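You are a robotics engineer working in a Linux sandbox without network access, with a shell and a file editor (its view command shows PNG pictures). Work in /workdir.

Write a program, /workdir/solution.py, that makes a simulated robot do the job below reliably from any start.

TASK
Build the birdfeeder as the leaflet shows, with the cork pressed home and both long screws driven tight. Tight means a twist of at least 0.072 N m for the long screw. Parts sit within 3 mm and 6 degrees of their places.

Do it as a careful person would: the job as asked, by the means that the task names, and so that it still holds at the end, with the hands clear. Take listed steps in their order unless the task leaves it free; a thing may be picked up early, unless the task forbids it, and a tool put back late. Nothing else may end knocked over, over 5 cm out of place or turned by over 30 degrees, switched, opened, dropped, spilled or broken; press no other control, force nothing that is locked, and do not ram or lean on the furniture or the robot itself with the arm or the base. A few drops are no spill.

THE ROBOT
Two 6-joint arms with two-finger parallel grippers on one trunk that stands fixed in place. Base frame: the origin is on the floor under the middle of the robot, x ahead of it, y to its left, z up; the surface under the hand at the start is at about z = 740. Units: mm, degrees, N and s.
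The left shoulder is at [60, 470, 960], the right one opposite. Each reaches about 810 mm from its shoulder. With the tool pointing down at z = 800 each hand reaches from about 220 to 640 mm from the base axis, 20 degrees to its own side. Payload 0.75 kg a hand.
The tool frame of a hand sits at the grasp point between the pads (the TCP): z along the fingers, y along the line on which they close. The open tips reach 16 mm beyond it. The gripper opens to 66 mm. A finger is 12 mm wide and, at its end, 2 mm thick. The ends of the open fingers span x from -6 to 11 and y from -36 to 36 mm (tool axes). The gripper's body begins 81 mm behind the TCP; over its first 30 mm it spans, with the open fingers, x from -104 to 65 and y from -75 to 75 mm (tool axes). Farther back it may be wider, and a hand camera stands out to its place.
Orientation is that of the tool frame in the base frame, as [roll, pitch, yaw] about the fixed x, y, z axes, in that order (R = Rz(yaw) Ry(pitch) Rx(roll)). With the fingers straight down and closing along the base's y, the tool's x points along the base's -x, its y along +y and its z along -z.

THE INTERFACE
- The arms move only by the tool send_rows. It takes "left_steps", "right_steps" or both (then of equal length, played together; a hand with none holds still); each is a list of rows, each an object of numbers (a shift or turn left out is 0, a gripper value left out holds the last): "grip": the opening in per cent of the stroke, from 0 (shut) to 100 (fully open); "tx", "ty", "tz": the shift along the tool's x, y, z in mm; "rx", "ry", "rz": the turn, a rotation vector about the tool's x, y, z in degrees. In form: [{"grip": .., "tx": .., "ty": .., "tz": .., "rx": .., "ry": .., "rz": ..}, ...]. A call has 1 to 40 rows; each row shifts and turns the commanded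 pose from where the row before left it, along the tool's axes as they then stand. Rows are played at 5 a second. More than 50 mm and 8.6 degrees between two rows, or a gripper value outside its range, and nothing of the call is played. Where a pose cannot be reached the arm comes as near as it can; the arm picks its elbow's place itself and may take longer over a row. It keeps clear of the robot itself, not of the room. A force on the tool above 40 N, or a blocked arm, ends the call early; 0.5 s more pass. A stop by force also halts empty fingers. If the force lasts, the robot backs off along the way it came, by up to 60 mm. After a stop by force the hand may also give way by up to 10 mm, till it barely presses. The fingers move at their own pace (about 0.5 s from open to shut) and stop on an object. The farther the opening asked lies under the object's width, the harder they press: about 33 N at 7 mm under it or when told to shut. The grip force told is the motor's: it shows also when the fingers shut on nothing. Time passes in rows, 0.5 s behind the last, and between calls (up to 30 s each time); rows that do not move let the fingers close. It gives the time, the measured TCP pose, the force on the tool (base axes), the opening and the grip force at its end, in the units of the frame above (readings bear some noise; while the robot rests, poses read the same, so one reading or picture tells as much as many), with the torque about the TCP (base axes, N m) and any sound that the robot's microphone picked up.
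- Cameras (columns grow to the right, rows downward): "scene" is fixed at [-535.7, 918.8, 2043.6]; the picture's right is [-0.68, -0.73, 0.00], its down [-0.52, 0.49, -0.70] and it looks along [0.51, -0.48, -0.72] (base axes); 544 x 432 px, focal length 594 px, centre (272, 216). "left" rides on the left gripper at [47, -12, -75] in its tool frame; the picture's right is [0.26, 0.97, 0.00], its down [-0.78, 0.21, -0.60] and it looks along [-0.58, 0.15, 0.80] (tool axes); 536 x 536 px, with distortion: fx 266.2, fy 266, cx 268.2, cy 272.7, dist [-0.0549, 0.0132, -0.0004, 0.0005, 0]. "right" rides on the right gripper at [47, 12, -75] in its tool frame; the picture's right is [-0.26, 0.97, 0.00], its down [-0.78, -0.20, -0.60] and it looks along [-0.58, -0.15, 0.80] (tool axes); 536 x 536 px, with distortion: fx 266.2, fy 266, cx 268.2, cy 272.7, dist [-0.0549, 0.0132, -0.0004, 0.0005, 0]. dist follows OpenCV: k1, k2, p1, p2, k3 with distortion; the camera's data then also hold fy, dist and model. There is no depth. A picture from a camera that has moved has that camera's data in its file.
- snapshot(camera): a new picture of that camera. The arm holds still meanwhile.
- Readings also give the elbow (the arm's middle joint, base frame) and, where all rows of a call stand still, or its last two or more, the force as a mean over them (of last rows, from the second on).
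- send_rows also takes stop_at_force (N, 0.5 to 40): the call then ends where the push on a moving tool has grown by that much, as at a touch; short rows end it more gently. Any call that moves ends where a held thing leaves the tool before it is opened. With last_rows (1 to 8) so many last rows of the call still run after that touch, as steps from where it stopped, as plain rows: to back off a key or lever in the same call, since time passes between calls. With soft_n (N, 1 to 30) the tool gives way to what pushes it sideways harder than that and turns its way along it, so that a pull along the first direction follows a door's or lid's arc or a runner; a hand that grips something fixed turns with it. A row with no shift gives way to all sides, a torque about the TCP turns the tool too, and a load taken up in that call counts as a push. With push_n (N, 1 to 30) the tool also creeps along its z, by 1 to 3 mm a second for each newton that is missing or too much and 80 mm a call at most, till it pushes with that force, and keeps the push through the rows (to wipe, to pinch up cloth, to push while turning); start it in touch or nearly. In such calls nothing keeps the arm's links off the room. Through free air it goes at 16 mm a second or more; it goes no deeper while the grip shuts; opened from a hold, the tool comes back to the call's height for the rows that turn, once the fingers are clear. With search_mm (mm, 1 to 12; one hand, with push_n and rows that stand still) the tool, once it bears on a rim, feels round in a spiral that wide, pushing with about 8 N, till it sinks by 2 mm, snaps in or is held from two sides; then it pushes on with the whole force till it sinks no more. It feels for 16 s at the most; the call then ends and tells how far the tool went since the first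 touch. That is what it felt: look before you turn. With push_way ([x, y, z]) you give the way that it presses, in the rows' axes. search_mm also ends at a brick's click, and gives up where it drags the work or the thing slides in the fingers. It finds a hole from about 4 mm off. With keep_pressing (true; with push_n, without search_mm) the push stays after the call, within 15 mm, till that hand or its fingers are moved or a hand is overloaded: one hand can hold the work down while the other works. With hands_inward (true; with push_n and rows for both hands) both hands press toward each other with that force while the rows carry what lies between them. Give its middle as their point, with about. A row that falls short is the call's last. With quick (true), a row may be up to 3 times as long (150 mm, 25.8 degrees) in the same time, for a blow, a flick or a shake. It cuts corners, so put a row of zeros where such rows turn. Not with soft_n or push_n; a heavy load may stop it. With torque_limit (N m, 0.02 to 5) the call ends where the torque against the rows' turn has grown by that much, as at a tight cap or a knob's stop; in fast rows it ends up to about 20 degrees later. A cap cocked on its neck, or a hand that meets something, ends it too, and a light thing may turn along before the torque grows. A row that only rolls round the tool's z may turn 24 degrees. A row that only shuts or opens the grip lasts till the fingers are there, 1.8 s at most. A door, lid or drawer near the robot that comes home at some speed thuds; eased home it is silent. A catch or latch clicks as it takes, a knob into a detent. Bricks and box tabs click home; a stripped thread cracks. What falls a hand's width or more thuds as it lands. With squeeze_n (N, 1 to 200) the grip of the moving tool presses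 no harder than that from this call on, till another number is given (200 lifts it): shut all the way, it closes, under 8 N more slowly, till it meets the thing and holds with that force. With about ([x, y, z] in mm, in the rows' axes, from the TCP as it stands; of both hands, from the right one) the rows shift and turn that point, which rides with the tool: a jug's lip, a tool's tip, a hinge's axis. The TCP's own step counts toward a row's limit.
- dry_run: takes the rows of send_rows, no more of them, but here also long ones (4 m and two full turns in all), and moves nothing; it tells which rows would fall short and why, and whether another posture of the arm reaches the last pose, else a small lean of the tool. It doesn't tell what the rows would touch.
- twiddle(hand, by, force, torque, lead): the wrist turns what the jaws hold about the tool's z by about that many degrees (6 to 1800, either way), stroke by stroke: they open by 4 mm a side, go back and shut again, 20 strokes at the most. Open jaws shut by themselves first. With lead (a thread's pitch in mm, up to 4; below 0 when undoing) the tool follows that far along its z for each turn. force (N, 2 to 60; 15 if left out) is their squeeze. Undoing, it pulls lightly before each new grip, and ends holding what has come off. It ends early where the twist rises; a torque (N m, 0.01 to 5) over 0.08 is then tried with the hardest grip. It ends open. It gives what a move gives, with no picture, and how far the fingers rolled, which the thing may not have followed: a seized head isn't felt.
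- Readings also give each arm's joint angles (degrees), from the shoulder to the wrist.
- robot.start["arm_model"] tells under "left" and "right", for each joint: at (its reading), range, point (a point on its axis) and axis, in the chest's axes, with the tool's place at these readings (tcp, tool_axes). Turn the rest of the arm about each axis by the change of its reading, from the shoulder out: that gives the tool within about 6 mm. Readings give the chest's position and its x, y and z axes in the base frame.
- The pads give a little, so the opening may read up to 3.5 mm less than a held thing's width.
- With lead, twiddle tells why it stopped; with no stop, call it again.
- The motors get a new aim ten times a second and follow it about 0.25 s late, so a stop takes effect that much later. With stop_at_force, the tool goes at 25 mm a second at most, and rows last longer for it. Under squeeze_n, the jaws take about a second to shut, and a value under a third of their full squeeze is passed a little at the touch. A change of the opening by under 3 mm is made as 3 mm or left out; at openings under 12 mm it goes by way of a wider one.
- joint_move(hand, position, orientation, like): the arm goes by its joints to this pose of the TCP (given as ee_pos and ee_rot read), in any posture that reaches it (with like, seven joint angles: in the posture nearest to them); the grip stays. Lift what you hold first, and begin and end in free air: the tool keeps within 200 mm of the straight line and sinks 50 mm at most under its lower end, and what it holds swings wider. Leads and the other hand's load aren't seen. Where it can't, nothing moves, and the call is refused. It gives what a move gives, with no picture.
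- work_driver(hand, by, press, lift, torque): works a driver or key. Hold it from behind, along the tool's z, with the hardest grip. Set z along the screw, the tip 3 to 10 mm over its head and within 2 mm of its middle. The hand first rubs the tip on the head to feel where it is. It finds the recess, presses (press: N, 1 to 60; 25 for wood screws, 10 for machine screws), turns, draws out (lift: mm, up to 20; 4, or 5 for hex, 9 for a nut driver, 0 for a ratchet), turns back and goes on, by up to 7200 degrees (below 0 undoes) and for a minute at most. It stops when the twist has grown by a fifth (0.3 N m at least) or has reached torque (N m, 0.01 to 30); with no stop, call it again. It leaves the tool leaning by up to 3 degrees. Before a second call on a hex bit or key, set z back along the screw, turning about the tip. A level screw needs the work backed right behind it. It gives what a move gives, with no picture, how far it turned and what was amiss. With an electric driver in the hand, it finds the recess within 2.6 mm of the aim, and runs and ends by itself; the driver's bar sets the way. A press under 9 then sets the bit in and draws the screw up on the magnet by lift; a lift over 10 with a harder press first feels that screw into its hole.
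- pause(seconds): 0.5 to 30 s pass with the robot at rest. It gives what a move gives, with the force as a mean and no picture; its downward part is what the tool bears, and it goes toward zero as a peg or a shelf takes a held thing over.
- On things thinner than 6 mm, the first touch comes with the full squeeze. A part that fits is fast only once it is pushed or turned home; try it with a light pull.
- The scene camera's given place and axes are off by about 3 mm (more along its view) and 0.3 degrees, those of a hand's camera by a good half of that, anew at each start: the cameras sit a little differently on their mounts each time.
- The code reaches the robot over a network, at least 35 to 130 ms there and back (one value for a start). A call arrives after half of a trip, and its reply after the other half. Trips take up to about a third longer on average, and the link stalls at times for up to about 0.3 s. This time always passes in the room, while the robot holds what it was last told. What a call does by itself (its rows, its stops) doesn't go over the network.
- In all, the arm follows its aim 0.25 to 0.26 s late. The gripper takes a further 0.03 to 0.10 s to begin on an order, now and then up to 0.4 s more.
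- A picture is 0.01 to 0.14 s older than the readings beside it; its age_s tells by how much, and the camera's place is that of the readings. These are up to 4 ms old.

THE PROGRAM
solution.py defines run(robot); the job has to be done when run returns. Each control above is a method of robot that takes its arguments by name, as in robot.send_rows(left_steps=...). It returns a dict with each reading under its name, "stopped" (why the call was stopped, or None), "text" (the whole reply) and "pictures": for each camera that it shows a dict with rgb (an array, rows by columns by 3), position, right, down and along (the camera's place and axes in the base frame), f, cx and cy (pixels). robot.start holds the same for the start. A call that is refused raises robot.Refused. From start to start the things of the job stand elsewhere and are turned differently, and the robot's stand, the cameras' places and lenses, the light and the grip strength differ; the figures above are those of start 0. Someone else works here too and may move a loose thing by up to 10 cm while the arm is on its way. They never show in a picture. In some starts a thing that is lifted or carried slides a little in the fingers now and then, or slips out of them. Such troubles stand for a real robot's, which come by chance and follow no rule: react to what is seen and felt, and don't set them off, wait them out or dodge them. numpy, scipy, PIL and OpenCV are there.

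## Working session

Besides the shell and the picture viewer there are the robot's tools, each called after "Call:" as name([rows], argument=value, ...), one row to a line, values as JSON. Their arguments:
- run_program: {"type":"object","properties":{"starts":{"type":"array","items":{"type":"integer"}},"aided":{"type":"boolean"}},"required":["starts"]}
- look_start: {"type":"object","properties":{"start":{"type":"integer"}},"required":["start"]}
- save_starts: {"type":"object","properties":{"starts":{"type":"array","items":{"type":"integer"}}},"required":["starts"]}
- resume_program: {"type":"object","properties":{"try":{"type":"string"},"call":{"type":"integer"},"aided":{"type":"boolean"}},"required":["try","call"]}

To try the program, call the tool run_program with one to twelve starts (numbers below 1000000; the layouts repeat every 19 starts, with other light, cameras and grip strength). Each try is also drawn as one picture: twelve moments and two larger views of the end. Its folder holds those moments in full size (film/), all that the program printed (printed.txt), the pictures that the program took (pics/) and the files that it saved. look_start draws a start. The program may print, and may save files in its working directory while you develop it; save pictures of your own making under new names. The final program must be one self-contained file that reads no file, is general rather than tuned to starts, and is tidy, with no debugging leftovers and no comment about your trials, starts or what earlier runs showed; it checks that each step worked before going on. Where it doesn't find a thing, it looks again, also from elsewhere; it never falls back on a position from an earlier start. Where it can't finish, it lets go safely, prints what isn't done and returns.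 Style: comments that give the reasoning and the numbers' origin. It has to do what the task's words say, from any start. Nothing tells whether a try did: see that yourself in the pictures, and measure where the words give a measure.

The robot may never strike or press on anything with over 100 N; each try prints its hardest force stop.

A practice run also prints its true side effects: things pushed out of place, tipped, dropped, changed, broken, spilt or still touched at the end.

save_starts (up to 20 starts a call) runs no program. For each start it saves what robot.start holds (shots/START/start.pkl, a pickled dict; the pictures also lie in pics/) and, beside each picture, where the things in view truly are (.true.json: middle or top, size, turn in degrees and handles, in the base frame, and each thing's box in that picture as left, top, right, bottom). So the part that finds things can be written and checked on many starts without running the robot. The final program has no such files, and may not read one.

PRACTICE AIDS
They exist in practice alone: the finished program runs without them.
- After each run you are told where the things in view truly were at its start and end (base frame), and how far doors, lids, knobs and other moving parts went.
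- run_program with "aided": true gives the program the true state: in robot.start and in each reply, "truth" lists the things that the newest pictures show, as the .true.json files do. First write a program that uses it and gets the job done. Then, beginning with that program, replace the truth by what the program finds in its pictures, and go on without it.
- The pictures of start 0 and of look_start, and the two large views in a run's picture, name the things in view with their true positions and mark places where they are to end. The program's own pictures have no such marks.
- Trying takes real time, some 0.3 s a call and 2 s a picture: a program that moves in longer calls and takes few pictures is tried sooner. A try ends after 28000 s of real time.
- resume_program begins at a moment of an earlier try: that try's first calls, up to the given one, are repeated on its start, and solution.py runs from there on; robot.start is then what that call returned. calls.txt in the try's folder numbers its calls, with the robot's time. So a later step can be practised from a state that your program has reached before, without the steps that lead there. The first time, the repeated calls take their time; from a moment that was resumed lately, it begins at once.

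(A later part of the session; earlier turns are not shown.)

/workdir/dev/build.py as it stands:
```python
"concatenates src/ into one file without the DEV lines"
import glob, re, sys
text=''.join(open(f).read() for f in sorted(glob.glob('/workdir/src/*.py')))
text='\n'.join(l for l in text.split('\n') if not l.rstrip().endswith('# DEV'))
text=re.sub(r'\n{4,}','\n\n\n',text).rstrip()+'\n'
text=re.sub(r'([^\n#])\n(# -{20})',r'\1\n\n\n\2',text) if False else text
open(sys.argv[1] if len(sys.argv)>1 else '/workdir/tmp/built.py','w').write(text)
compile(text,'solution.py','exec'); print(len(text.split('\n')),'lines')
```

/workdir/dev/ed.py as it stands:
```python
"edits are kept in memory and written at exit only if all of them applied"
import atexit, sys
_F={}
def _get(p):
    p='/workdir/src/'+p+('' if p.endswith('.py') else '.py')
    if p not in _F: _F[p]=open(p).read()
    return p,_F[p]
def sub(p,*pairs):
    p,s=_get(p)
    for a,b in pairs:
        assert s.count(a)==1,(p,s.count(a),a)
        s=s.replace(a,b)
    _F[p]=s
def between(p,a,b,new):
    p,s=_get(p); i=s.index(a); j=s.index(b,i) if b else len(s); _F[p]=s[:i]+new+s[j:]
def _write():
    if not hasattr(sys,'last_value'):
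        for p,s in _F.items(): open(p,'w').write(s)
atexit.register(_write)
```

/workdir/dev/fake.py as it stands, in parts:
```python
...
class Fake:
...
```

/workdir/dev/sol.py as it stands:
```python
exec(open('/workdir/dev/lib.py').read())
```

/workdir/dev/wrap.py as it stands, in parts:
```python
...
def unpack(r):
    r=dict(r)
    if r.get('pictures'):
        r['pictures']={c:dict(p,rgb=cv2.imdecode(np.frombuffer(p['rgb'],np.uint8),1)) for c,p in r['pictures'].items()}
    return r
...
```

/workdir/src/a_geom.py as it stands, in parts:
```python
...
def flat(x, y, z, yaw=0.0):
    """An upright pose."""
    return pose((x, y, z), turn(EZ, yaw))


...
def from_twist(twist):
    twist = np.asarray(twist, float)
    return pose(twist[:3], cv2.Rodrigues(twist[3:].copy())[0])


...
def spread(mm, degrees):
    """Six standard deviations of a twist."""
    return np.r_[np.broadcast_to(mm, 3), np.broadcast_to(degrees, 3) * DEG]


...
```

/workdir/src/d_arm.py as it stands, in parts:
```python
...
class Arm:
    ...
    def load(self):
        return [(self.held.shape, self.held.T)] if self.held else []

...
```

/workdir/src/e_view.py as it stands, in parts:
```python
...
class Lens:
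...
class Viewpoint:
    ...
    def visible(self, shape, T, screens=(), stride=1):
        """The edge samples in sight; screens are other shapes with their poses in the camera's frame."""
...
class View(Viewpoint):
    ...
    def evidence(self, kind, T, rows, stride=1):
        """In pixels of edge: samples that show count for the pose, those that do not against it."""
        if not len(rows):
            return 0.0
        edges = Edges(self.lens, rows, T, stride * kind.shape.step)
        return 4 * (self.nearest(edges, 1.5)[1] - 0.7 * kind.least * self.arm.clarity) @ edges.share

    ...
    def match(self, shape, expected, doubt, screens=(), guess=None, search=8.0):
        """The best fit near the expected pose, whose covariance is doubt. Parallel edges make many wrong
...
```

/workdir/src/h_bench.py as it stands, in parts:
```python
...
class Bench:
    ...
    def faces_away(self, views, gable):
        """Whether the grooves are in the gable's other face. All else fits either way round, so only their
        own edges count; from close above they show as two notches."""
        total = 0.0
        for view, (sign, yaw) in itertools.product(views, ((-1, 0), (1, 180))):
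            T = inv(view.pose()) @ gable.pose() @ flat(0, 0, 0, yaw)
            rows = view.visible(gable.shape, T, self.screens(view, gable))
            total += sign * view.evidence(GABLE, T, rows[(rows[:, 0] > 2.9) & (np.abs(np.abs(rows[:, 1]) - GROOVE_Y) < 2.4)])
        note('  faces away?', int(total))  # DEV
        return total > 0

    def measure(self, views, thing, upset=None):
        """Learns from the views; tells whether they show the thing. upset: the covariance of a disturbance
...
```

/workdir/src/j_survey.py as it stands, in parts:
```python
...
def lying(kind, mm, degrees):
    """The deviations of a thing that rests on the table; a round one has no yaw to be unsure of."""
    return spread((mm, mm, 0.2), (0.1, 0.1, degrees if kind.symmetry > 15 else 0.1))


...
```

```bash
cd /workdir; for r in runs/065_*; do echo $r; grep "faces away" $r/notes.txt | tr -s ' ' | tr '\n' ';'; echo; grep "find gable" $r/notes.txt; done; grep -n -m1 "===== the perch" runs/065_start218/notes.txt; sed -n '/===== the perch/,/===== the gable/p' runs/065_start218/notes.txt | cut -c1-170 | head -150
```

```text
runs/065_start216
139 366 faces away? -34;142 370 faces away? -35;170 442 faces away? -52;172 446 faces away? -71;
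 33   89 find gable 0.25604683 0.49 [554.6 409.8 740. ] -104.13
 33   89 find gable 0.22681044 0.56 [449.5 484.4 740. ] -106.73
runs/065_start218
288 648 faces away? -47;290 652 faces away? -58;312 690 faces away? -112;314 693 faces away? -144;
 35   92 find gable 0.35783222 0.52 [250.9 394.6 740. ] -64.73
 35   92 find gable 0.258426 0.55 [406.9 360.7 740. ] -69.53
runs/065_start219
157 375 faces away? -32;159 378 faces away? -44;187 450 faces away? -56;189 453 faces away? -77;
 34   89 find gable 0.25421068 0.59 [432.2 443.3 740. ] -86.23
 34   89 find gable 0.22211428 0.62 [551.3 481.9 740. ] -107.46
runs/065_start220
167 439 faces away? -52;170 443 faces away? -63;193 484 faces away? -65;196 488 faces away? -73;
 33   94 find gable 0.30550107 0.53 [319. 401.7 740. ] -65.12
 33   94 find gable 0.30099094 0.55 [460. 403.4 740. ] -80.51
runs/065_start222
151 364 faces away? -71;153 367 faces away? -77;175 406 faces away? -97;177 410 faces away? -136;
 34   96 find gable 0.3285939 0.58 [433.2 355. 740. ] -90.80
 34   96 find gable 0.2550777 0.48 [602.5 326.3 740. ] -96.51
runs/065_start223
141 353 faces away? -21;143 356 faces away? -23;170 419 faces away? -89;172 422 faces away? -133;
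 36   95 find gable 0.29544237 0.56 [529.9 422.6 740. ] -54.50
 36   95 find gable 0.17088506 0.62 [256.8 392.1 740. ] -86.08
 36   95 find gable 0.16242796 0.56 [259.6 392.3 740. ] -86.24
74: 84  225 ===== the perch
 84  225 ===== the perch
 84  225 plan perch left cost 7.04 grasp [ 0. -24.  0.]  goal [436.6 -5.1 755.9] -90.93 0
 86  235   see l perch  407 [-0.9 -0.29 -0.09 0.  0.01 -0. ]
 86  235   slide perch 265 257 [6. 0. 0. 0. 0. 0.]
 88  238   see l perch  413 [ 0.01 -0.07 0.08 0.  -0.01 0.02]
 88  238   slide perch 247 242 [6. 0. 0. 0. 0. 0.]
 88  238   settle [-0.3  2.22 0.03]
 89  241   settle [ 0.05 -0.32 -0.72]
 90  242 grip perch 10.40 [ 0.24 0.15 0.56 -0.11 0.  -0.18]
 92  245   see l perch  182 [-0.48 0.55 0.4 -0.25 -0.17 -0.15]
 92  245   slide perch 114 100 [14. 0. 0. 0. 0. 0.]
 97  273 watch right 10 [1.06 1.18 1.19]
100  279   see lr base  2146 [ 0.69 -0.32 -0.44 -0.02 0.11 0.01]
100  279   see lr perch  426 [ 0.59 0.06 -0.13 0.01 0.03 0.01]
100  279   slide perch 298 270 [6. 0. 0. 0. 0. 0.]
100  279   off [ 0.3 -4.9 31.4 0.2 0.1 -0.1] sd [0.3 0.15 0.32 0.97 0.25 0.17]
104  283   see lr base  1978 [-0.07 -0.02 0.22 0.01 0.05 0. ]
104  283   see lr perch  373 [-0.01 0.01 0.  -0.03 -0.04 -0.02]
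104  283   slide perch 269 240 [6. 0. 0. 0. 0. 0.]
104  283   off [ 3.63 -3.72 16.9 -0.22 -2.32 -0.53] sd [0.24 0.13 0.25 0.96 0.19 0.14]
104  283   settle [-1.36 -0.09 -0.25]
107  288   see lr base  1904 [ 0.99 0.04 -0.13 -0.01 0.04 0.38]
107  288   see lr perch  310 [-0.03 0.  0.08 0.03 0.02 0.02]
107  288   slide perch 223 220 [14. 0. 0. 0. 0. 0.]
107  288   off [ 0.21 0.46 0.59 -0.17 0.12 -0.06] sd [0.27 0.13 0.23 0.96 0.17 0.13]
107  288   splay 0
113  295   see lr base  2395 [ 0.2  0.  -0.14 -0.  0.02 0.01]
113  295   see lr perch  522 [ 0.03 -0.12 0.12 -0.  -0.18 -0.02]
113  295   slide perch 401 387 [6. 0. 0. 0. 0. 0.]
113  295 seated? perch [0.06 0.14 0.47] [-0.17 -0.12 0.12 -0.01 -0.09 -0. ]
113  295 seated? perch [0.06 0.14 0.47] [-0.17 -0.12 0.12 -0.01 -0.09 -0. ]
113  295 ===== the perch
113  295 plan perch left cost 16.86 grasp [ -0.5 41.6 175. ] odd goal [335. 480. 746.] 135.00 0.00
115  313   see l perch  427 [-1.36 -0.4 -0.28 -0.02 -0.02 -0.02]
115  313   slide perch 312 287 [6. 0. 0. 0. 0. 0.]
117  315   see l perch  301 [-0.09 0.23 -0.06 -0.  -0.01 0.02]
117  315   slide perch 209 188 [6. 0. 0. 0. 0. 0.]
117  315   settle [15.4 1.9 34.7]
119  321   settle [-0.59 -0.06 -0.77]
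120  323   settle [ 3.88 0.11 11.17]
122  324   settle [ 3.98 -0.75 10.27]
124  326   settle [ 3.18 -1.31 8.39]
125  326 resume refused
126  327 TROUBLE the perch the fingers do not get to the perch
127  327 resume refused
128  330 ===== the perch
133  338 still perch 0.46
133  338 plan perch left cost 18.18 grasp [ -1.9 -44.6 -174. ] odd goal [248.2 -0.8 755.9] -90.58 0
135  343   see l perch  410 [ 0.62 -0.53 -0.07 -0.  -0.01 -0.1 ]
135  343   slide perch 303 277 [6. 0. 0. 0. 0. 0.]
137  345   see l perch  283 [-0.19 -0.14 0.03 0.  -0.  -0. ]
137  345   slide perch 203 177 [6. 0. 0. 0. 0. 0.]
137  345   settle [14.2 1.9 25.9]
139  350   settle [-1.4 -0.01 -0.67]
140  353   settle [ 1.52 -0.01 4.25]
141  355   settle [ 1.66 -0.05 4.02]
142  357   settle [-1.19 2.11 4.05]
143  359 TROUBLE the perch the fingers do not get to the perch
145  363 ===== the perch
151  374 still perch 0.44
151  374 plan perch left cost 18.18 grasp [ -1.9 -44.6 -174. ] odd goal [248.3 -0.8 755.9] 89.38 0
153  379   see l perch  412 [-0.25 -0.2 -0.08 -0.  -0.02 -0.06]
153  379   slide perch 305 273 [6. 0. 0. 0. 0. 0.]
155  381   see l perch  342 [ 0.05 0.09 0.07 0.  0.  -0. ]
155  381   slide perch 241 210 [-6. -0. -0. 0. 0. 0.]
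155  381   settle [14.6 1.4 28.9]
157  387   settle [-2.35 0.87 -0.65]
158  390   settle [ 1.85 -0.38 5.19]
159  392   settle [ 1.6 -0.84 4.68]
160  394   settle [ 1.34 -0.9  4.45]
161  396 TROUBLE the perch the fingers do not get to the perch
163  400 ===== the perch
167  407 still perch 0.41
167  407 find perch 0.52063626 0.41 [179.5 227.2 746. ] 88.05
173  417 still perch 0.44
173  417 find perch 0.5572737 0.44 [179.2 226.9 746. ] 88.05
206  483 still perch 0.51
206  483 find perch 0.59120774 0.52 [179.7 228. 746. ] 88.02
206  483 TROUBLE the perch the perch is lost
206  483 ===== the perch
213  494 still perch 0.58
213  494 plan perch left cost 24.41 grasp [-31.7 -9.3 -2.6] odd goal [248.3 -0.8 755.9] -90.59 0
215  502   see l perch  321 [-0.04 -0.45 0.01 0.  -0.  -0.2 ]
215  502   slide perch 204 197 [22. 0. 0. 0. 0. 0.]
217  504   see l perch  290 [-0.11 -0.09 0.  0.  0.  -0.02]
217  504   slide perch 174 168 [6. 0. 0. 0. 0. 0.]
217  504   settle [12.2 -2.4 23.6]
219  509   settle [-0.02 1.48 -1.12]
220  512   settle [-0.44 0.99 -0.39]
223  516 grip perch 10.40 [ 0.31 -0.71 1.29 0.1  0.06 0.03]
225  519   see l perch MOVED 0 > 176 [-0.03 -0.33 -4.41 0.79 -5.88 -0.24]
225  519   slide perch 89 94 [-10. -0. -0.  0.  0.  0.]
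228  538 watch right 3 [1.1 1.46 2.17]
231  544   see lr base  2294 [ 0.1 -0.03 0.17 -0.04 0.  0.01]
231  544   see lr perch MOVED 238 > 428 [ 8.46 -3.41 3.48 -0.3  5.46 5.55]
231  544   slide perch 272 276 [-6. -0. -0. 0. 0. 0.]
231  544   off [ 8.6 -20.4 29.3 -0.2  5.4  5.3] sd [0.93 0.24 0.36 2.67 0.4 0.23]
234  551   see lr base MOVED 1506 > 2080 [-0.24 -0.11 0.45 0.  0.04 0. ]
234  551   see lr perch  420 [-0.12 -0.17 0.19 -0.  0.09 0.11]
234  551   slide perch 260 272 [-6. -0. -0. 0. 0. 0.]
234  551   off [ 3.8 -8.77 15.38 0.08 -2.25 -1.47] sd [0.69 0.2 0.26 2.67 0.27 0.17]
234  551   settle [ 0.67 -0.3  0.31]
237  555   see lr base  2013 [ 0.01 0.06 -0.36 -0.05 -0.02 0.03]
237  555   see lr perch MOVED 154 > 343 [ 0.42 -1.17 1.87 -0.02 2.93 1.85]
237  555   slide perch 199 204 [-6. -0. -0. 0. 0. 0.]
237  555   off [-0.54 -2.46 4.8  0.03 2.71 1.68] sd [0.82 0.23 0.32 3.06 0.33 0.24]
237  555   splay 0
242  561   see lr base  2065 [-0.01 -0.43 0.12 -0.02 0.01 -0. ]
242  561   see lr perch  441 [-0.11 0.02 -0.03 -0.  -0.08 -0.04]
242  561   slide perch 262 278 [-6. -0. -0. 0. 0. 0.]
242  561   off [-3.38 -8.27 14.74 0.25 1.92 1.23] sd [0.61 0.17 0.23 3.06 0.24 0.17]
242  561   settle [ 0.81 -0.14 -0.43]
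245  566   see lr base  1988 [ 0.02 0.08 -0.07 -0.01 -0.01 -0.05]
245  566   see lr perch MOVED 38 > 339 [-0.47 -1.08 1.9 -0.02 3.11 1.83]
245  566   slide perch 210 222 [-6. -0. -0. 0. 0. 0.]
245  566   off [ 0.83 -2.76 4.39 0.27 2.84 1.56] sd [0.57 0.22 0.32 3.4 0.27 0.23]
245  566   splay 0
249  573   see lr base  2161 [ 0.04 -0.36 0.16 -0.03 0.01 -0.02]
249  573   see lr perch  386 [-0.08 -0.06 0.06 0.02 -0.07 -0.1 ]
249  573   slide perch 246 261 [-6. -0. -0. 0. 0. 0.]
249  573   off [ 3.79 -8.52 14.75 0.28 -2.29 -1.48] sd [0.53 0.18 0.23 3.4 0.21 0.17]
249  573   settle [ 0.55 -0.28 -0.33]
252  577   see lr base  1966 [ 0.03 -0.1 -0.18 -0.02 -0.01 -0. ]
252  577   see lr perch MOVED 120 > 306 [ 0.8 -1.25 2.03 -0.02 3.04 1.91]
252  577   slide perch 183 191 [-6. -0. -0. 0. 0. 0.]
252  577   off [ 0.76 -2.36 4.72 0.26 2.76 1.77] sd [0.6 0.22 0.32 3.72 0.27 0.23]
252  577   splay 0
256  583   see lr base  2098 [-0.03 -0.24 0.17 -0.01 0.  0.01]
256  583   see lr perch  394 [-0.07 0.07 -0.09 -0.  -0.11 -0.08]
256  583   slide perch 248 266 [-6. -0. -0. 0. 0. 0.]
256  583   off [ -4.35 -10.3  14.04  0.24  1.97  1.41] sd [0.51 0.18 0.23 3.72 0.21 0.17]
256  583   settle [-1.17 0.86 -0.05]
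259  587   see lr base  1965 [ 0.15 0.1  0.04 0.01 -0.  -0.01]
259  587   see lr perch MOVED 49 > 309 [-0.97 -1.28 2.14 -0.01 3.07 1.82]
259  587   slide perch 205 202 [-6. -0. -0. 0. 0. 0.]
259  587   off [ 0.88 -2.81 4.47 0.33 2.78 1.68] sd [0.56 0.22 0.3 4.01 0.25 0.23]
259  587   splay 0
260  591 TROUBLE the perch the perch does not go in
261  593 ===== the perch
261  593 plan perch left cost 3.84 grasp [-31.7 -9.3 -2.6] odd goal [247.1 -0.7 756.1] 89.35 0
263  609 watch right 5 [1.35 1.35 1.42]
265  609   see lr base  2275 [ 0.43 -0.78 -0.05 0.03 0.  -0.03]
265  609   see lr perch  390 [-0.18 0.09 -0.21 -0.  -0.22 -0. ]
265  609   slide perch 271 289 [-6. -0. -0. 0. 0. 0.]
265  609   off [ -0.5 -11.8 29.3 -0.1 -0.2 -0. ] sd [0.5 0.21 0.23 4.01 0.17 0.22]
269  614   see lr base  2018 [ 0.05 -0.01 -0.15 0.01 -0.  0. ]
269  614   see lr perch  373 [-0.04 0.02 -0.04 -0.  -0.03 -0. ]
269  614   slide perch 258 269 [-6. -0. -0. 0. 0. 0.]
269  614   off [-3.53 -8.08 15.86 -0.06 2.69 0.96] sd [0.43 0.19 0.19 4.01 0.14 0.2 ]
269  614   settle [ 1.09 -0.05 0.03]
```

```bash
cd /workdir; sed -n '/===== the hanger/,/===== the screw/p' runs/065_start220/notes.txt | cut -c1-170 | head -90
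```

```text
354  847 ===== the hanger
354  847 plan hanger right cost 7.58 grasp [ 28.2 28.2 -86.8]  goal [340.3 11.4 874.2] 88.93 0
357  858   see r hanger  457 [ 1.57 -0.21 -0.29 -0.  -0.02 0.03]
357  858   slide hanger 479 314 [6. 0. 0. 0. 0. 0.]
359  862   see r hanger  396 [-0.48 -0.17 -0.01 0.01 0.03 -0.05]
359  862   slide hanger 306 181 [-6. -0. -0. 0. 0. 0.]
359  862   settle [-0.47 1.18 -0.59]
360  866   settle [-0.21 0.16 1.87]
361  868   settle [ 0.01 -0.6 -0.6 ]
362  869 grip hanger 24.80 [-0.39 0.28 0.48 -0.04 0.03 -0.03]
363  871 TROUBLE the hanger the right arm was stopped: stopped in row 7 (right hand): the held thing left the tool; the commanded pose is now the measured one
363  871 ===== the hanger
371  890 still hanger 0.31
371  890 find hanger 0.20821413 0.39 [ 642.6 -124.8 740. ] 77.16
371  890 plan hanger right cost 7.84 grasp [ 28.2 28.2 -86.8]  goal [340.3 11.3 874.2] 88.92 0
374  900   see r hanger  425 [ 0.04 -1.37 -0.01 -0.05 -0.01 -0.05]
374  900   slide hanger 453 310 [6. 0. 0. 0. 0. 0.]
376  904   see r hanger  346 [-0.49 0.63 0.02 -0.02 0.03 -0. ]
376  904   slide hanger 275 146 [-6. -0. -0. 0. 0. 0.]
376  904   settle [ 0.56 -0.5  3.3 ]
377  908   settle [-1.26 -0.3  1.31]
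378  910   settle [0.41 0.96 1.63]
380  913   settle [-0.05 0.1 -0.9 ]
381  914 grip hanger 24.80 [-0.37 -0.56 0.72 0.1  0.09 -0.07]
383  917   see r hanger  323 [ 0.28 0.55 -0.55 0.52 -0.41 0.21]
384  924 watch left 12 [0.64 0.71 0.72]
386  924   see rl base  588 [-0.  -0.01 -0.  0.01 -0.  0.01]
386  924   see rl roof  1012 [ 0.08 -0.57 0.08 -0.04 -0.  0.07]
386  924   see rl hanger  528 [0.04 0.03 0.09 0.04 0.08 0.03]
386  924   off [-1.9 0.4 22.8 -0.1 -0.1 -0.1] sd [0.2 0.19 0.18 0.14 0.1 0.08]
387  929   go 5 [-0.57 -0.07 -1.78 -0.21 0.08 0.04]
389  929   see rl base  596 [-0.01 -0.02 -0.01 0.01 -0.  0.01]
389  929   see rl roof  1013 [-0.08 0.08 0.08 -0.02 0.  0.03]
389  929   see rl hanger MOVED 511 > 612 [-0.3 -0.25 1.17 -0.45 -0.02 -0.39]
389  929   off [-1.51 -0.43 4.4 -0.75 -0.05 -0.43] sd [0.18 0.18 0.18 0.17 0.11 0.09]
390  932   go 4 [ 0.47 0.19 0.42 -0.37 0.33 0.19]
391  934   go -2 [ 1.3  0.06 2.84 -0.37 -0.21 0.09]
393  934   see rl base  657 [-0.01 -0.25 -0.  0.  0.  0.06]
393  934   see rl roof  1070 [ 0.05 0.23 0.06 -0.02 -0.01 -0.02]
393  934   see rl hanger  628 [ 0.02 0.09 -0.02 0.12 -0.03 0.01]
393  934   off [ 0.74 0.15 0.98 -0.26 -0.35 0.11] sd [0.17 0.15 0.16 0.13 0.09 0.07]
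399  942   see rl base  689 [ 0.07 0.17 0.03 0.02 -0.01 0.01]
399  942   see rl roof  1087 [ 0.18 0.15 -0.25 -0.01 -0.01 0.01]
399  942   see rl hanger  737 [ 0.03 0.1 -0.05 0.21 0.28 0.17]
399  942 seated? hanger [1.29 0.71 0.97] [ 1.49 0.18 0.9 -0.05 0.15 0.19]
399  942 seated? hanger [1.29 0.71 0.97] [ 1.49 0.18 0.9 -0.05 0.15 0.19]
399  942 ===== the screw
```

```bash
cd /workdir; grep "===== the gable" runs/065_start222/notes.txt runs/065_start223/notes.txt; cat dev/ck.py; ls runs/065_start223/ck*
```

```text
runs/065_start222/notes.txt:148  355 ===== the gable
runs/065_start222/notes.txt:172  400 ===== the gable
runs/065_start223/notes.txt:139  346 ===== the gable
runs/065_start223/notes.txt:167  406 ===== the gable
"load a checkpoint offline: job, L, first = open_ck('019',438); view(n) gives the picture of call n as a View"
import sys; sys.path.insert(0,'/workdir/dev')
import sol, harness, wrap as W
from sol import *
def open_ck(run,n):
    global L,first,job
    run=glob.glob('/workdir/runs/'+run+'*')[0]; L=W.load(run)
    first=int(open(run+'/notes.txt').readline().split()[0]) if L[0][2]['t']>0 else 0
    job=harness.restore(f'{run}/ck{n}.pk',None); return job,L,first
def view(n):
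    (nm,p),=W.unpack(L[n-first][2])['pictures'].items(); h=getattr(job.bench,nm)
    w=next(l[2][nm+'_grip_width'] for l in L[n-first::-1] if nm+'_grip_width' in l[2])
    return View(h,p,h.solve(given_pose(p)@inv(h.mount)),w)
def crop(v,things,centre,r=40,size=480,draw=True):
    c=v.lens.project(apply(inv(v.pose()),[centre]))[0]; sc=size/(2*r)
    M=np.array([[-sc,0,size/2+sc*c[0]],[0,-sc,size/2+sc*c[1]]])
    im=cv2.warpAffine(np.clip(v.image,0,255).astype(np.uint8)[:,:,::-1],M,(size,size),flags=cv2.INTER_CUBIC)
    for i,t in enumerate(things if draw else []):
        T=inv(v.pose())@t.pose(); rows=v.visible(t.shape,T,job.bench.screens(v,t)[:-1])
        for u,w in v.lens.project(apply(T,rows[:,:3]))@M[:,:2].T+M[:,2]:
            cv2.circle(im,(int(round(u)),int(round(w))),2,[(0,255,255),(255,255,0),(0,0,255),(255,0,255)][i%4],-1)
    return im
runs/065_start223/ck104.pk
runs/065_start223/ck139.pk
runs/065_start223/ck167.pk
runs/065_start223/ck204.pk
runs/065_start223/ck234.pk
runs/065_start223/ck265.pk
runs/065_start223/ck292.pk
runs/065_start223/ck319.pk
runs/065_start223/ck332.pk
runs/065_start223/ck36.pk
runs/065_start223/ck361.pk
runs/065_start223/ck392.pk
runs/065_start223/ck433.pk
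runs/065_start223/ck449.pk
runs/065_start223/ck476.pk
runs/065_start223/ck493.pk
runs/065_start223/ck61.pk
runs/065_start223/ck75.pk
```

```bash
cd /workdir; sed -n 136,142p runs/065_start223/calls.txt; python - <<'E'
import json
json.dump({"troubles":8,"resume":"065_start223/ck139.pk","stop":"the roof","patch":"for g in job.bench.of(GABLE): g.put(None, g.T @ flat(0,0,0,180), lying(GABLE,3,2))"},open('/workdir/tmp/cfg.json','w'))
E
```

```text
136 344.2 s send_rows
137 346.0 s send_rows
138 346.1 s snapshot
139 346.2 s snapshot
140 353.0 s send_rows
141 353.0 s snapshot
142 356.3 s send_rows
```

Call:
resume_program(try="065_start223", call=139)

```text
start 223: the program ran to its end; ended at 636 s after 125 calls; force stops 0; side effects: none; picture: runs/066_start223/film.png
truly, at the start (base frame, mm): feeder base middle [429.0, -16.0, 754.0], turned -81.0 degrees; seed wedge middle [247.0, -9.0, 756.0], turned -103.0 degrees; feeder gable middle [533.0, 421.0, 790.0], turned -55.0 degrees; clear pane middle [460.0, 215.0, 782.0], turned -90.0 degrees; feeder perch middle [250.0, 210.0, 746.0], turned -73.0 degrees; feeder gable middle [264.0, 389.0, 790.0], turned -87.0 degrees; clear pane middle [520.0, 215.0, 782.0], turned -90.0 degrees; feeder perch middle [379.0, 244.0, 746.0], turned -91.0 degrees; green feeder roof middle [303.0, -339.0, 761.0], turned -97.0 degrees; feeder hanger middle [446.0, -258.0, 771.0], turned -83.0 degrees; filler cork middle [592.0, 11.0, 752.0], turned -2.0 degrees; long screw middle [530.0, -210.0, 812.0], turned -90.0 degrees; long screw middle [530.0, -260.0, 812.0], turned -90.0 degrees; electric cross screwdriver middle [529.0, -383.0, 899.0], turned -90.0 degrees; way bar (green end pushed in: it drives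 in; red: o middle [524.0, -383.0, 848.0], slid to 5.0 (shut -5.0, open 5.0); cross screwdriver middle [530.0, -466.0, 841.0], turned -90.0 degrees
truly, at the end (base frame, mm): feeder base middle [351.0, -14.0, 754.0], turned -91.0 degrees; seed wedge middle [351.0, -15.0, 772.0], turned -91.0 degrees; feeder gable middle [353.0, 61.0, 806.0], turned -91.0 degrees; clear pane middle [388.0, -15.0, 812.0], turned -91.0 degrees; feeder perch middle [445.0, -17.0, 756.0], turned 89.0 degrees; feeder gable middle [349.0, -89.0, 806.0], turned 89.0 degrees; clear pane middle [315.0, -13.0, 812.0], turned -91.0 degrees; feeder perch middle [257.0, -13.0, 756.0], turned -91.0 degrees; green feeder roof middle [303.0, -339.0, 761.0], turned -97.0 degrees; feeder hanger middle [446.0, -258.0, 771.0], turned -83.0 degrees; filler cork middle [592.0, 11.0, 752.0], turned -2.0 degrees; long screw middle [530.0, -210.0, 812.0], turned -90.0 degrees; long screw middle [530.0, -260.0, 812.0], turned -90.0 degrees; leaflet middle [724.0, 42.0, 873.0], turned -90.0 degrees; electric cross screwdriver middle [529.0, -383.0, 899.0], turned -90.0 degrees; way bar (green end pushed in: it drives in; red: o middle [524.0, -383.0, 848.0], slid to 5.0 (shut -5.0, open 5.0)
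truly, parts that move: way bar (green end pushed in: it drives in; red: o slides from -5 (shut) to 5 (open) mm: 5 at the start, 5 to 5 on the way, 5 at the end
resumed 065_start223/ck139.pk
stopped by cfg
calls 264 sim 636 real 339 cpu 18 MB 122
```

```bash
cd /workdir; grep -E "=====|faces away|plan |TROUBLE|seated" runs/066_start223/notes.txt | cut -c1-150; cat solution.py | head -3; cat tmp/cfg.json
```

```text
139  346 ===== the gable
139  346 plan gable left cost 0.65 grasp [ 0.  0. -90.]  goal [351.7 63.8 756. ] -90.35 0
141  352   faces away? 13
141  352 ===== the gable
141  352 plan gable left cost 0.38 grasp [ 0. 0. 90.]  goal [351.8 62.9 756. ] -90.47 0
143  355   faces away? -23
145  358   faces away? -30
169  408 seated? gable [0.2 0.29 0.14] [0.05 0.18 0.09 0.06 0.04 0.1 ]
169  408 seated? gable [0.2 0.29 0.14] [0.05 0.18 0.09 0.06 0.04 0.1 ]
169  408 ===== the gable
169  408 plan gable left cost 6.37 grasp [ 19.6 -11.8 89.8]  goal [350.9 -86.9 756. ] 89.50 0
172  421   faces away? 31
172  421 ===== the gable
172  421 plan gable left cost 3.56 grasp [ 19.6 27.2 -86.4]  goal [350.6 -86.7 756. ] 89.54 0
174  426   faces away? -95
176  429   faces away? -138
202  494 seated? gable [0.39 0.13 0.31] [ 0.19 -0.  0.13 0.23 -0.06 -0.24]
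202  494 seated? gable [0.39 0.13 0.31] [ 0.19 -0.  0.13 0.23 -0.06 -0.24]
202  494 ===== the pane
202  494 plan pane left cost 0.51 grasp [ 0. 15. 0.]  goal [314.9 -10.8 778.5] 89.36 0
234  567 seated? pane [0.01 0.86 0.32] [-0.  -0.68 -0.24 0.21 -0.03 0.11]
234  567 seated? pane [0.01 0.86 0.32] [-0.  -0.68 -0.24 0.21 -0.03 0.11]
234  567 ===== the pane
234  567 plan pane left cost 0.64 grasp [ 0. 15. 0.]  goal [387.1 -11.5 778.5] 89.45 0
264  636 seated? pane [0.  0.82 0.25] [-0.01 -0.64 -0.22 -0.06 -0.03 -0.14]
264  636 seated? pane [0.  0.82 0.25] [-0.01 -0.64 -0.22 -0.06 -0.03 -0.14]
264  636 ===== the roof
import sys
sys.path.insert(0,'/workdir/dev')
from harness import run
{"troubles": 8, "resume": "065_start223/ck139.pk", "stop": "the roof", "patch": "for g in job.bench.of(GABLE): g.put(None, g.T @ flat(0,0,0,180), lying(GABLE,3,2))"}
```

```bash
cd /workdir; cat > dev/gf2.py <<'E'
exec(open('/workdir/dev/sv.py').read())
from fake import Fake
import collections
b=Bench(Fake(globals(),0)); FLIP=flat(0,0,0,180); res=[]
by=collections.defaultdict(list)
for run,m,nm,w,T,sc in pickle.load(open('/workdir/tmp/gf.pk','rb')):
    d=np.linalg.norm(T[:3,3]+T[:3,2]*100)
    if (w>60 and 120<d<175) or 25<w<45: by[run].append((m,nm,w,T))
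rng=np.random.default_rng(0)
for run,items in by.items():
    L=load('/workdir/runs/'+run)
    for m,nm,w,T in items:
        p=unpack(L[m][2])['pictures'][nm]; h=getattr(b,nm); h.lens=Lens(p); v=View(h,p,h.q,w); row=[]
        for belief in (T,T@FLIP):
            sd=spread((2,2,1),(0.4,0.4,1.5))
            fit=v.match(GABLE.shape,belief@from_twist(rng.standard_normal(6)*sd*0.5),np.diag(sd**2))
            tot=0
            for sign,yaw in ((-1,0),(1,180)):
                TT=fit.T@flat(0,0,0,yaw); rows=v.visible(GABLE.shape,TT)
                tot+=sign*v.evidence(GABLE,TT,rows[(rows[:,0]>2.9)&(np.abs(np.abs(rows[:,1])-GROOVE_Y)<2.4)])
            row.append(tot)
        res.append((w>60,*row,run,m))
for far in (True,False):
    A=np.array([r[1:3] for r in res if r[0]==far])
    print('far' if far else 'near',len(A),'right belief (want<0)',np.round(np.percentile(A[:,0],[50,95,99,100])),'wrong belief (want>0)',np.round(np.percentile(A[:,1],[0,1,5,50])))
print([ (r[3],r[4],round(r[2])) for r in res if r[2]<5])
E
timeout 560 python dev/gf2.py
```

```text
far 326 right belief (want<0) [-58. -27. -21. -18.] wrong belief (want>0) [14. 15. 21. 53.]
near 166 right belief (want<0) [-84. -19. -12.  -6.] wrong belief (want>0) [-4.  5. 10. 77.]
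[('043_start134', 147, 4), ('055_start158', 146, -4)]
```

```bash
cd /workdir; cat > tmp/e.py <<'E'
exec(open('dev/ed.py').read())
sub('h_bench',('''        own edges count; from close above they show as two notches."""''','''        own edges count: from close above, two notches with some 50 pixels of edge, of which 5 may be chance."""'''),
('''        return total > 0

    def measure''','''        return total > 5

    def measure'''))
E
python tmp/e.py; echo '{"troubles":8}' > tmp/cfg.json; python dev/build.py /workdir/solution.py; cp solution.py bak/solution_067.py; rm -rf bak/src_067; cp -r src bak/src_067; diff bak/solution_063.py solution.py; python -m pyflakes solution.py 2>&1 | head; grep -nE "DEV|note\(|checkpoint|open\(" solution.py | head; python -c "import solution"
```

```text
2870 lines
266a267
> GROOVE_Y = 36.2                  # the gables' grooves, and so the panes, stand this far from the ridge
394c395
<     PANE: [flat(0, 36.2, FLOOR + 22.5), flat(0, -36.2, FLOOR + 22.5, 180)],
---
>     PANE: [flat(0, GROOVE_Y, FLOOR + 22.5), flat(0, -GROOVE_Y, FLOOR + 22.5, 180)],
834a836,842
>     def evidence(self, kind, T, rows, stride=1):
>         """In pixels of edge: samples that show count for the pose, those that do not against it."""
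>         if not len(rows):
>             return 0.0
>         edges = Edges(self.lens, rows, T, stride * kind.shape.step)
>         return 4 * (self.nearest(edges, 1.5)[1] - 0.7 * kind.least * self.arm.clarity) @ edges.share
> 
1264,1265c1272,1273
<         """For what the usual search misses: tries the moves, given in the thing's frame. Edges that show count for
<         a move, those that are due against it. Tells whether one was clearly better, and then has the thing there."""
---
>         """For what the usual search misses: tries the moves, given in the thing's frame. Tells whether one
>         was clearly better, and then has the thing there."""
1272,1275c1280
<                 rows = view.visible(thing.shape, T, self.screens(view, thing), stride=2)
<                 if len(rows):
<                     edges = Edges(view.lens, rows, T, 2 * thing.shape.step)
<                     total += 4 * (view.nearest(edges, 1.5)[1] - 0.7 * thing.kind.least * view.arm.clarity) @ edges.share
---
>                 total += view.evidence(thing.kind, T, view.visible(thing.shape, T, self.screens(view, thing), 2), 2)
1290a1296,1305
>     def faces_away(self, views, gable):
>         """Whether the grooves are in the gable's other face. All else fits either way round, so only their
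>         own edges count: from close above, two notches with some 50 pixels of edge, of which 5 may be chance."""
>         total = 0.0
>         for view, (sign, yaw) in itertools.product(views, ((-1, 0), (1, 180))):
>             T = inv(view.pose()) @ gable.pose() @ flat(0, 0, 0, yaw)
>             rows = view.visible(gable.shape, T, self.screens(view, gable))
>             total += sign * view.evidence(GABLE, T, rows[(rows[:, 0] > 2.9) & (np.abs(np.abs(rows[:, 1]) - GROOVE_Y) < 2.4)])
>         return total > 5
> 
2236c2251,2254
<             return self.bench.measure(views, thing, self.upset(thing))
---
>             seen = self.bench.measure(views, thing, self.upset(thing))
>         if seen and thing.kind is GABLE and thing.parent is None and self.bench.faces_away(views, thing):
>             thing.put(None, thing.T @ flat(0, 0, 0, 180), lying(GABLE, 2, 1))
>             seen = self.bench.measure(views, thing)
python3.13: No module named pyflakes
548:    DEVIATIONS = np.r_[0.7, 0.7, 0.7, 2.5, 2.5, 2.5, [0.12] * 6, spread(4, 0.2), spread(1.5, 0.2), WANDER]
554:        belief.enter(self, self.DEVIATIONS)
```

Call:
run_program(starts=[224,225,226,227,228,229])

```text
start 224: the program ran to its end; ended at 1345 s after 549 calls; force stops 0; side effects: none; picture: runs/067_start224/film.png
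truly, at the start (base frame, mm): feeder base middle [537.0, 51.0, 754.0], turned -4.0 degrees; seed wedge middle [289.0, 132.0, 756.0], turned -87.0 degrees; feeder gable middle [651.0, 432.0, 790.0], turned -80.0 degrees; clear pane middle [510.0, 315.0, 782.0], turned -90.0 degrees; feeder perch middle [275.0, 340.0, 746.0], turned -89.0 degrees; feeder gable middle [509.0, 474.0, 790.0], turned -100.0 degrees; clear pane middle [570.0, 315.0, 782.0], turned -90.0 degrees; feeder perch middle [445.0, 295.0, 746.0], turned -94.0 degrees; green feeder roof middle [365.0, -224.0, 761.0], turned -92.0 degrees; feeder hanger middle [512.0, -234.0, 771.0], turned 85.0 degrees; filler cork middle [363.0, -7.0, 752.0], turned -125.0 degrees; long screw middle [580.0, -110.0, 812.0], turned -90.0 degrees; long screw middle [580.0, -160.0, 812.0], turned -90.0 degrees; electric cross screwdriver middle [579.0, -283.0, 899.0], turned -90.0 degrees; cross screwdriver middle [580.0, -366.0, 841.0], turned -90.0 degrees
truly, at the end (base frame, mm): feeder base middle [335.0, -153.0, 754.0], turned 88.0 degrees; seed wedge middle [335.0, -153.0, 772.0], turned -92.0 degrees; feeder gable middle [338.0, -78.0, 806.0], turned -92.0 degrees; feeder perch middle [241.0, -149.0, 756.0], turned -92.0 degrees; feeder gable middle [332.0, -228.0, 806.0], turned 88.0 degrees; clear pane middle [299.0, -152.0, 812.0], turned -92.0 degrees; feeder perch middle [429.0, -156.0, 756.0], turned -92.0 degrees; green feeder roof middle [334.0, -153.0, 853.0], turned -92.0 degrees; feeder hanger middle [334.0, -153.0, 905.0], turned -92.0 degrees; filler cork middle [334.0, -153.0, 874.0], turned -127.0 degrees; long screw middle [337.0, -79.0, 815.0], turned -130.0 degrees; long screw middle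 [332.0, -228.0, 815.0], turned -132.0 degrees; cross screwdriver middle [580.0, -366.0, 841.0], turned -90.0 degrees; electric cross screwdriver middle [582.0, -283.0, 899.0], turned -91.0 degrees; electric cross screwdriver shaft middle [580.0, -283.0, 795.0], turned to -4634.5 degrees (shut 0.0, open 360.0)
truly, parts that move: way bar (green end pushed in: it drives in; red: o slides from -5 (shut) to 5 (open) mm: 5 at the start, 5 to 5 on the way, 5 at the end; electric cross screwdriver shaft turns from 0 (shut) to 360 (open) degrees: 0 at the start, -4634.5 to 0 on the way, -4634.5 at the end
The birdfeeder is built.

start 225: the program ran to its end; ended at 1350 s after 570 calls; force stops 0; side effects: none; picture: runs/067_start225/film.png
truly, at the start (base frame, mm): feeder base middle [508.0, 32.0, 754.0], turned -96.0 degrees; seed wedge middle [324.0, -26.0, 756.0], turned -58.0 degrees; feeder gable middle [566.0, 476.0, 790.0], turned -120.0 degrees; clear pane middle [510.0, 265.0, 782.0], turned -90.0 degrees; feeder perch middle [295.0, 290.0, 746.0], turned -96.0 degrees; feeder gable middle [382.0, 471.0, 790.0], turned -89.0 degrees; clear pane middle [570.0, 265.0, 782.0], turned -90.0 degrees; feeder perch middle [431.0, 274.0, 746.0], turned -95.0 degrees; green feeder roof middle [346.0, -261.0, 761.0], turned -94.0 degrees; feeder hanger middle [649.0, -199.0, 771.0], turned -115.0 degrees; filler cork middle [493.0, -221.0, 752.0], turned -66.0 degrees; long screw middle [580.0, -160.0, 812.0], turned -90.0 degrees; long screw middle [580.0, -210.0, 812.0], turned -90.0 degrees; electric cross screwdriver middle [579.0, -333.0, 899.0], turned -90.0 degrees; way bar (green end pushed in: it drives in; red: o middle [574.0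, -333.0, 848.0], slid to 5.0 (shut -5.0, open 5.0); electric cross screwdriver shaft middle [580.0, -333.0, 795.0], turned to 0.0 degrees (shut 0.0, open 360.0)
truly, at the end (base frame, mm): feeder base middle [347.0, -165.0, 754.0], turned -91.0 degrees; seed wedge middle [347.0, -164.0, 772.0], turned -91.0 degrees; feeder gable middle [349.0, -89.0, 806.0], turned -91.0 degrees; feeder perch middle [442.0, -166.0, 756.0], turned 89.0 degrees; feeder gable middle [346.0, -240.0, 806.0], turned 89.0 degrees; clear pane middle [311.0, -164.0, 812.0], turned -91.0 degrees; feeder perch middle [253.0, -163.0, 756.0], turned -91.0 degrees; green feeder roof middle [347.0, -165.0, 853.0], turned -91.0 degrees; feeder hanger middle [347.0, -165.0, 905.0], turned -91.0 degrees; filler cork middle [347.0, -165.0, 874.0], turned -38.0 degrees; long screw middle [348.0, -90.0, 815.0], turned -132.0 degrees; long screw middle [346.0, -240.0, 815.0], turned -125.0 degrees; electric cross screwdriver middle [577.0, -332.0, 899.0], turned -90.0 degrees; cross screwdriver middle [580.0, -416.0, 841.0], turned -90.0 degrees; way bar (green end pushed in: it drives in; red: o middle [573.0, -332.0, 848.0], slid to 5.0 (shut -5.0, open 5.0); electric cross screwdriver shaft middle [580.0, -332.0, 795.0], turned to -8484.6 degrees (shut 0.0, open 360.0)
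truly, parts that move: way bar (green end pushed in: it drives in; red: o slides from -5 (shut) to 5 (open) mm: 5 at the start, 5 to 5 on the way, 5 at the end; electric cross screwdriver shaft turns from 0 (shut) to 360 (open) degrees: 0 at the start, -8484.6 to 0 on the way, -8484.6 at the end
The birdfeeder is built.

start 226: the program ran to its end; ended at 1279 s after 535 calls; force stops 0; side effects: none; picture: runs/067_start226/film.png
truly, at the start (base frame, mm): feeder base middle [531.0, 47.0, 754.0], turned 86.0 degrees; seed wedge middle [307.0, 53.0, 756.0], turned -64.0 degrees; feeder gable middle [589.0, 406.0, 790.0], turned -65.0 degrees; clear pane middle [460.0, 265.0, 782.0], turned -90.0 degrees; feeder perch middle [220.0, 287.0, 746.0], turned -93.0 degrees; feeder gable middle [381.0, 448.0, 790.0], turned -115.0 degrees; clear pane middle [520.0, 265.0, 782.0], turned -90.0 degrees; feeder perch middle [393.0, 301.0, 746.0], turned -80.0 degrees; green feeder roof middle [301.0, -242.0, 761.0], turned -92.0 degrees; feeder hanger middle [447.0, -173.0, 771.0], turned -116.0 degrees; filler cork middle [375.0, -49.0, 752.0], turned -91.0 degrees; long screw middle [530.0, -160.0, 812.0], turned -90.0 degrees; long screw middle [530.0, -210.0, 812.0], turned -90.0 degrees; electric cross screwdriver middle [529.0, -332.0, 899.0], turned -90.0 degrees; cross screwdriver middle [530.0, -416.0, 841.0], turned -90.0 degrees
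truly, at the end (base frame, mm): feeder base middle [340.0, -157.0, 754.0], turned 89.0 degrees; seed wedge middle [340.0, -156.0, 772.0], turned -91.0 degrees; feeder gable middle [342.0, -81.0, 806.0], turned -91.0 degrees; feeder perch middle [246.0, -153.0, 756.0], turned -91.0 degrees; feeder gable middle [338.0, -231.0, 806.0], turned 89.0 degrees; clear pane middle [305.0, -155.0, 812.0], turned -91.0 degrees; feeder perch middle [435.0, -158.0, 756.0], turned -91.0 degrees; green feeder roof middle [340.0, -156.0, 853.0], turned -91.0 degrees; feeder hanger middle [340.0, -156.0, 905.0], turned -92.0 degrees; filler cork middle [340.0, -156.0, 874.0], turned -32.0 degrees; long screw middle [342.0, -82.0, 815.0], turned -131.0 degrees; long screw middle [339.0, -232.0, 815.0], turned 134.0 degrees; cross screwdriver middle [530.0, -416.0, 841.0], turned -90.0 degrees; electric cross screwdriver middle [528.0, -331.0, 899.0], turned -90.0 degrees; way bar (green end pushed in: it drives in; red: o middle [524.0, -331.0, 848.0], slid to 5.0 (shut -5.0, open 5.0); electric cross screwdriver shaft middle [530.0, -332.0, 795.0], turned to -4982.6 degrees (shut 0.0, open 360.0)
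truly, parts that move: electric cross screwdriver shaft turns from 0 (shut) to 360 (open) degrees: 0 at the start, -4982.6 to 0 on the way, -4982.6 at the end; way bar (green end pushed in: it drives in; red: o slides from -5 (shut) to 5 (open) mm: 5 at the start, 5 to 5 on the way, 5 at the end
The birdfeeder is built.

start 227: the program ran to its end; ended at 1439 s after 633 calls; force stops 0; side effects: none; picture: runs/067_start227/film.png
truly, at the start (base frame, mm): feeder base middle [429.0, 10.0, 754.0], turned -114.0 degrees; seed wedge middle [245.0, 53.0, 756.0], turned -87.0 degrees; feeder gable middle [395.0, 445.0, 790.0], turned -56.0 degrees; clear pane middle [410.0, 265.0, 782.0], turned -90.0 degrees; feeder perch middle [205.0, 301.0, 746.0], turned -86.0 degrees; feeder gable middle [281.0, 486.0, 790.0], turned -95.0 degrees; clear pane middle [470.0, 265.0, 782.0], turned -90.0 degrees; feeder perch middle [333.0, 305.0, 746.0], turned -91.0 degrees; green feeder roof middle [266.0, -302.0, 761.0], turned -102.0 degrees; feeder hanger middle [416.0, -241.0, 771.0], turned -95.0 degrees; filler cork middle [245.0, -129.0, 752.0], turned -18.0 degrees; long screw middle [480.0, -160.0, 812.0], turned -90.0 degrees; long screw middle [480.0, -210.0, 812.0], turned -90.0 degrees; electric cross screwdriver middle [479.0, -333.0, 899.0], turned -90.0 degrees; cross screwdriver middle [480.0, -416.0, 841.0], turned -90.0 degrees
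truly, at the end (base frame, mm): feeder base middle [340.0, 25.0, 754.0], turned -90.0 degrees; seed wedge middle [340.0, 26.0, 772.0], turned 90.0 degrees; feeder gable middle [445.0, 400.0, 764.0], turned -32.0 degrees; clear pane middle [410.0, 265.0, 782.0], turned -90.0 degrees; feeder perch middle [434.0, 26.0, 756.0], turned -90.0 degrees; feeder gable middle [281.0, 486.0, 790.0], turned -95.0 degrees; clear pane middle [470.0, 265.0, 782.0], turned -90.0 degrees; feeder perch middle [246.0, 26.0, 756.0], turned -90.0 degrees; green feeder roof middle [266.0, -302.0, 761.0], turned -102.0 degrees; feeder hanger middle [416.0, -241.0, 771.0], turned -95.0 degrees; filler cork middle [245.0, -129.0, 752.0], turned -18.0 degrees; long screw middle [480.0, -160.0, 812.0], turned -90.0 degrees; long screw middle [480.0, -210.0, 812.0], turned -90.0 degrees; cross screwdriver middle [480.0, -416.0, 841.0], turned -90.0 degrees; electric cross screwdriver middle [479.0, -333.0, 899.0], turned -90.0 degrees
truly, parts that move: electric cross screwdriver shaft turns from 0 (shut) to 360 (open) degrees: 0 at the start, 0 to 0 on the way, 0 at the end; way bar (green end pushed in: it drives in; red: o slides from -5 (shut) to 5 (open) mm: 5 at the start, 5 to 5 on the way, 5 at the end
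the gable: the left arm was stopped: stopped in row 8 (left hand): the held thing left the tool; the commanded pose is now the measured one
the gable: the gable is lost
the gable: the gable is lost
the gable: the gable is lost
the gable: the gable is lost
the gable: the gable is lost
the gable: the gable is lost
the gable: the gable is lost
the gable: the gable is lost
the gable: the gable is lost
Stopped: gave up on the gable. Not done: fitting the gable, fitting the pane, fitting the roof, fitting the cork, pressing the cork, fitting the hanger, fitting the screw, driving the screws.

start 228: the program ran to its end; ended at 1246 s after 521 calls; force stops 0; side effects: none; picture: runs/067_start228/film.png
truly, at the start (base frame, mm): feeder base middle [447.0, 30.0, 754.0], turned -104.0 degrees; seed wedge middle [261.0, 10.0, 756.0], turned -78.0 degrees; feeder gable middle [453.0, 395.0, 790.0], turned -99.0 degrees; clear pane middle [410.0, 265.0, 782.0], turned -90.0 degrees; feeder perch middle [215.0, 283.0, 746.0], turned -91.0 degrees; feeder gable middle [261.0, 479.0, 790.0], turned -115.0 degrees; clear pane middle [470.0, 265.0, 782.0], turned -90.0 degrees; feeder perch middle [368.0, 313.0, 746.0], turned -92.0 degrees; green feeder roof middle [255.0, -278.0, 761.0], turned -84.0 degrees; feeder hanger middle [411.0, -225.0, 771.0], turned -105.0 degrees; filler cork middle [216.0, 136.0, 752.0], turned 28.0 degrees; long screw middle [480.0, -160.0, 812.0], turned -90.0 degrees; long screw middle [480.0, -210.0, 812.0], turned -90.0 degrees; electric cross screwdriver middle [479.0, -333.0, 899.0], turned -90.0 degrees; cross screwdriver middle [480.0, -416.0, 841.0], turned -90.0 degrees
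truly, at the end (base frame, mm): feeder base middle [340.0, -159.0, 754.0], turned -91.0 degrees; seed wedge middle [341.0, -158.0, 772.0], turned -91.0 degrees; feeder gable middle [342.0, -84.0, 806.0], turned -91.0 degrees; feeder perch middle [246.0, -156.0, 756.0], turned -91.0 degrees; feeder gable middle [339.0, -234.0, 806.0], turned 89.0 degrees; clear pane middle [304.0, -158.0, 812.0], turned -91.0 degrees; feeder perch middle [435.0, -160.0, 756.0], turned 89.0 degrees; green feeder roof middle [341.0, -158.0, 853.0], turned -91.0 degrees; feeder hanger middle [341.0, -158.0, 905.0], turned -91.0 degrees; filler cork middle [341.0, -158.0, 874.0], turned 58.0 degrees; long screw middle [342.0, -84.0, 815.0], turned -116.0 degrees; long screw middle [339.0, -234.0, 815.0], turned 125.0 degrees; electric cross screwdriver middle [477.0, -334.0, 899.0], turned -90.0 degrees; cross screwdriver middle [480.0, -416.0, 841.0], turned -90.0 degrees; way bar (green end pushed in: it drives in; red: o middle [473.0, -333.0, 848.0], slid to 5.0 (shut -5.0, open 5.0); electric cross screwdriver shaft middle [480.0, -333.0, 795.0], turned to -4796.7 degrees (shut 0.0, open 360.0)
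truly, parts that move: electric cross screwdriver shaft turns from 0 (shut) to 360 (open) degrees: 0 at the start, -4796.7 to 0 on the way, -4796.7 at the end; way bar (green end pushed in: it drives in; red: o slides from -5 (shut) to 5 (open) mm: 5 at the start, 5 to 5 on the way, 5 at the end
The birdfeeder is built.

start 229: the program ran to its end; ended at 1227 s after 510 calls; force stops 0; side effects: none; picture: runs/067_start229/film.png
truly, at the start (base frame, mm): feeder base middle [467.0, 62.0, 754.0], turned 90.0 degrees; seed wedge middle [246.0, 108.0, 756.0], turned -82.0 degrees; feeder gable middle [495.0, 433.0, 790.0], turned -121.0 degrees; clear pane middle [460.0, 265.0, 782.0], turned -90.0 degrees; feeder perch middle [261.0, 302.0, 746.0], turned -89.0 degrees; feeder gable middle [364.0, 489.0, 790.0], turned -107.0 degrees; clear pane middle [520.0, 265.0, 782.0], turned -90.0 degrees; feeder perch middle [390.0, 337.0, 746.0], turned -88.0 degrees; green feeder roof middle [312.0, -206.0, 761.0], turned -90.0 degrees; feeder hanger middle [444.0, -233.0, 771.0], turned -96.0 degrees; filler cork middle [489.0, -102.0, 752.0], turned 147.0 degrees; long screw middle [530.0, -160.0, 812.0], turned -90.0 degrees; long screw middle [530.0, -210.0, 812.0], turned -90.0 degrees; electric cross screwdriver middle [529.0, -333.0, 899.0], turned -90.0 degrees; way bar (green end pushed in: it drives in; red: o middle [524.0, -333.0, 848.0], slid to 5.0 (shut -5.0, open 5.0); cross screwdriver middle [530.0, -416.0, 841.0], turned -90.0 degrees
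truly, at the end (base frame, mm): feeder base middle [345.0, -157.0, 754.0], turned 88.0 degrees; seed wedge middle [345.0, -156.0, 772.0], turned 88.0 degrees; feeder gable middle [348.0, -82.0, 806.0], turned -92.0 degrees; feeder perch middle [251.0, -153.0, 756.0], turned -92.0 degrees; feeder gable middle [343.0, -231.0, 806.0], turned 88.0 degrees; clear pane middle [309.0, -155.0, 812.0], turned -92.0 degrees; feeder perch middle [439.0, -160.0, 756.0], turned -92.0 degrees; green feeder roof middle [346.0, -156.0, 853.0], turned -92.0 degrees; feeder hanger middle [345.0, -156.0, 905.0], turned -92.0 degrees; filler cork middle [346.0, -156.0, 874.0], turned 114.0 degrees; long screw middle [348.0, -82.0, 815.0], turned -127.0 degrees; long screw middle [343.0, -232.0, 815.0], turned 126.0 degrees; electric cross screwdriver middle [527.0, -330.0, 899.0], turned -90.0 degrees; cross screwdriver middle [530.0, -416.0, 841.0], turned -90.0 degrees; way bar (green end pushed in: it drives in; red: o middle [523.0, -331.0, 848.0], slid to 5.0 (shut -5.0, open 5.0); electric cross screwdriver shaft middle [530.0, -332.0, 795.0], turned to -4884.9 degrees (shut 0.0, open 360.0)
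truly, parts that move: way bar (green end pushed in: it drives in; red: o slides from -5 (shut) to 5 (open) mm: 5 at the start, 5 to 5 on the way, 5 at the end; electric cross screwdriver shaft turns from 0 (shut) to 360 (open) degrees: 0 at the start, -4884.9 to 0 on the way, -4884.9 at the end
The birdfeeder is built.
```

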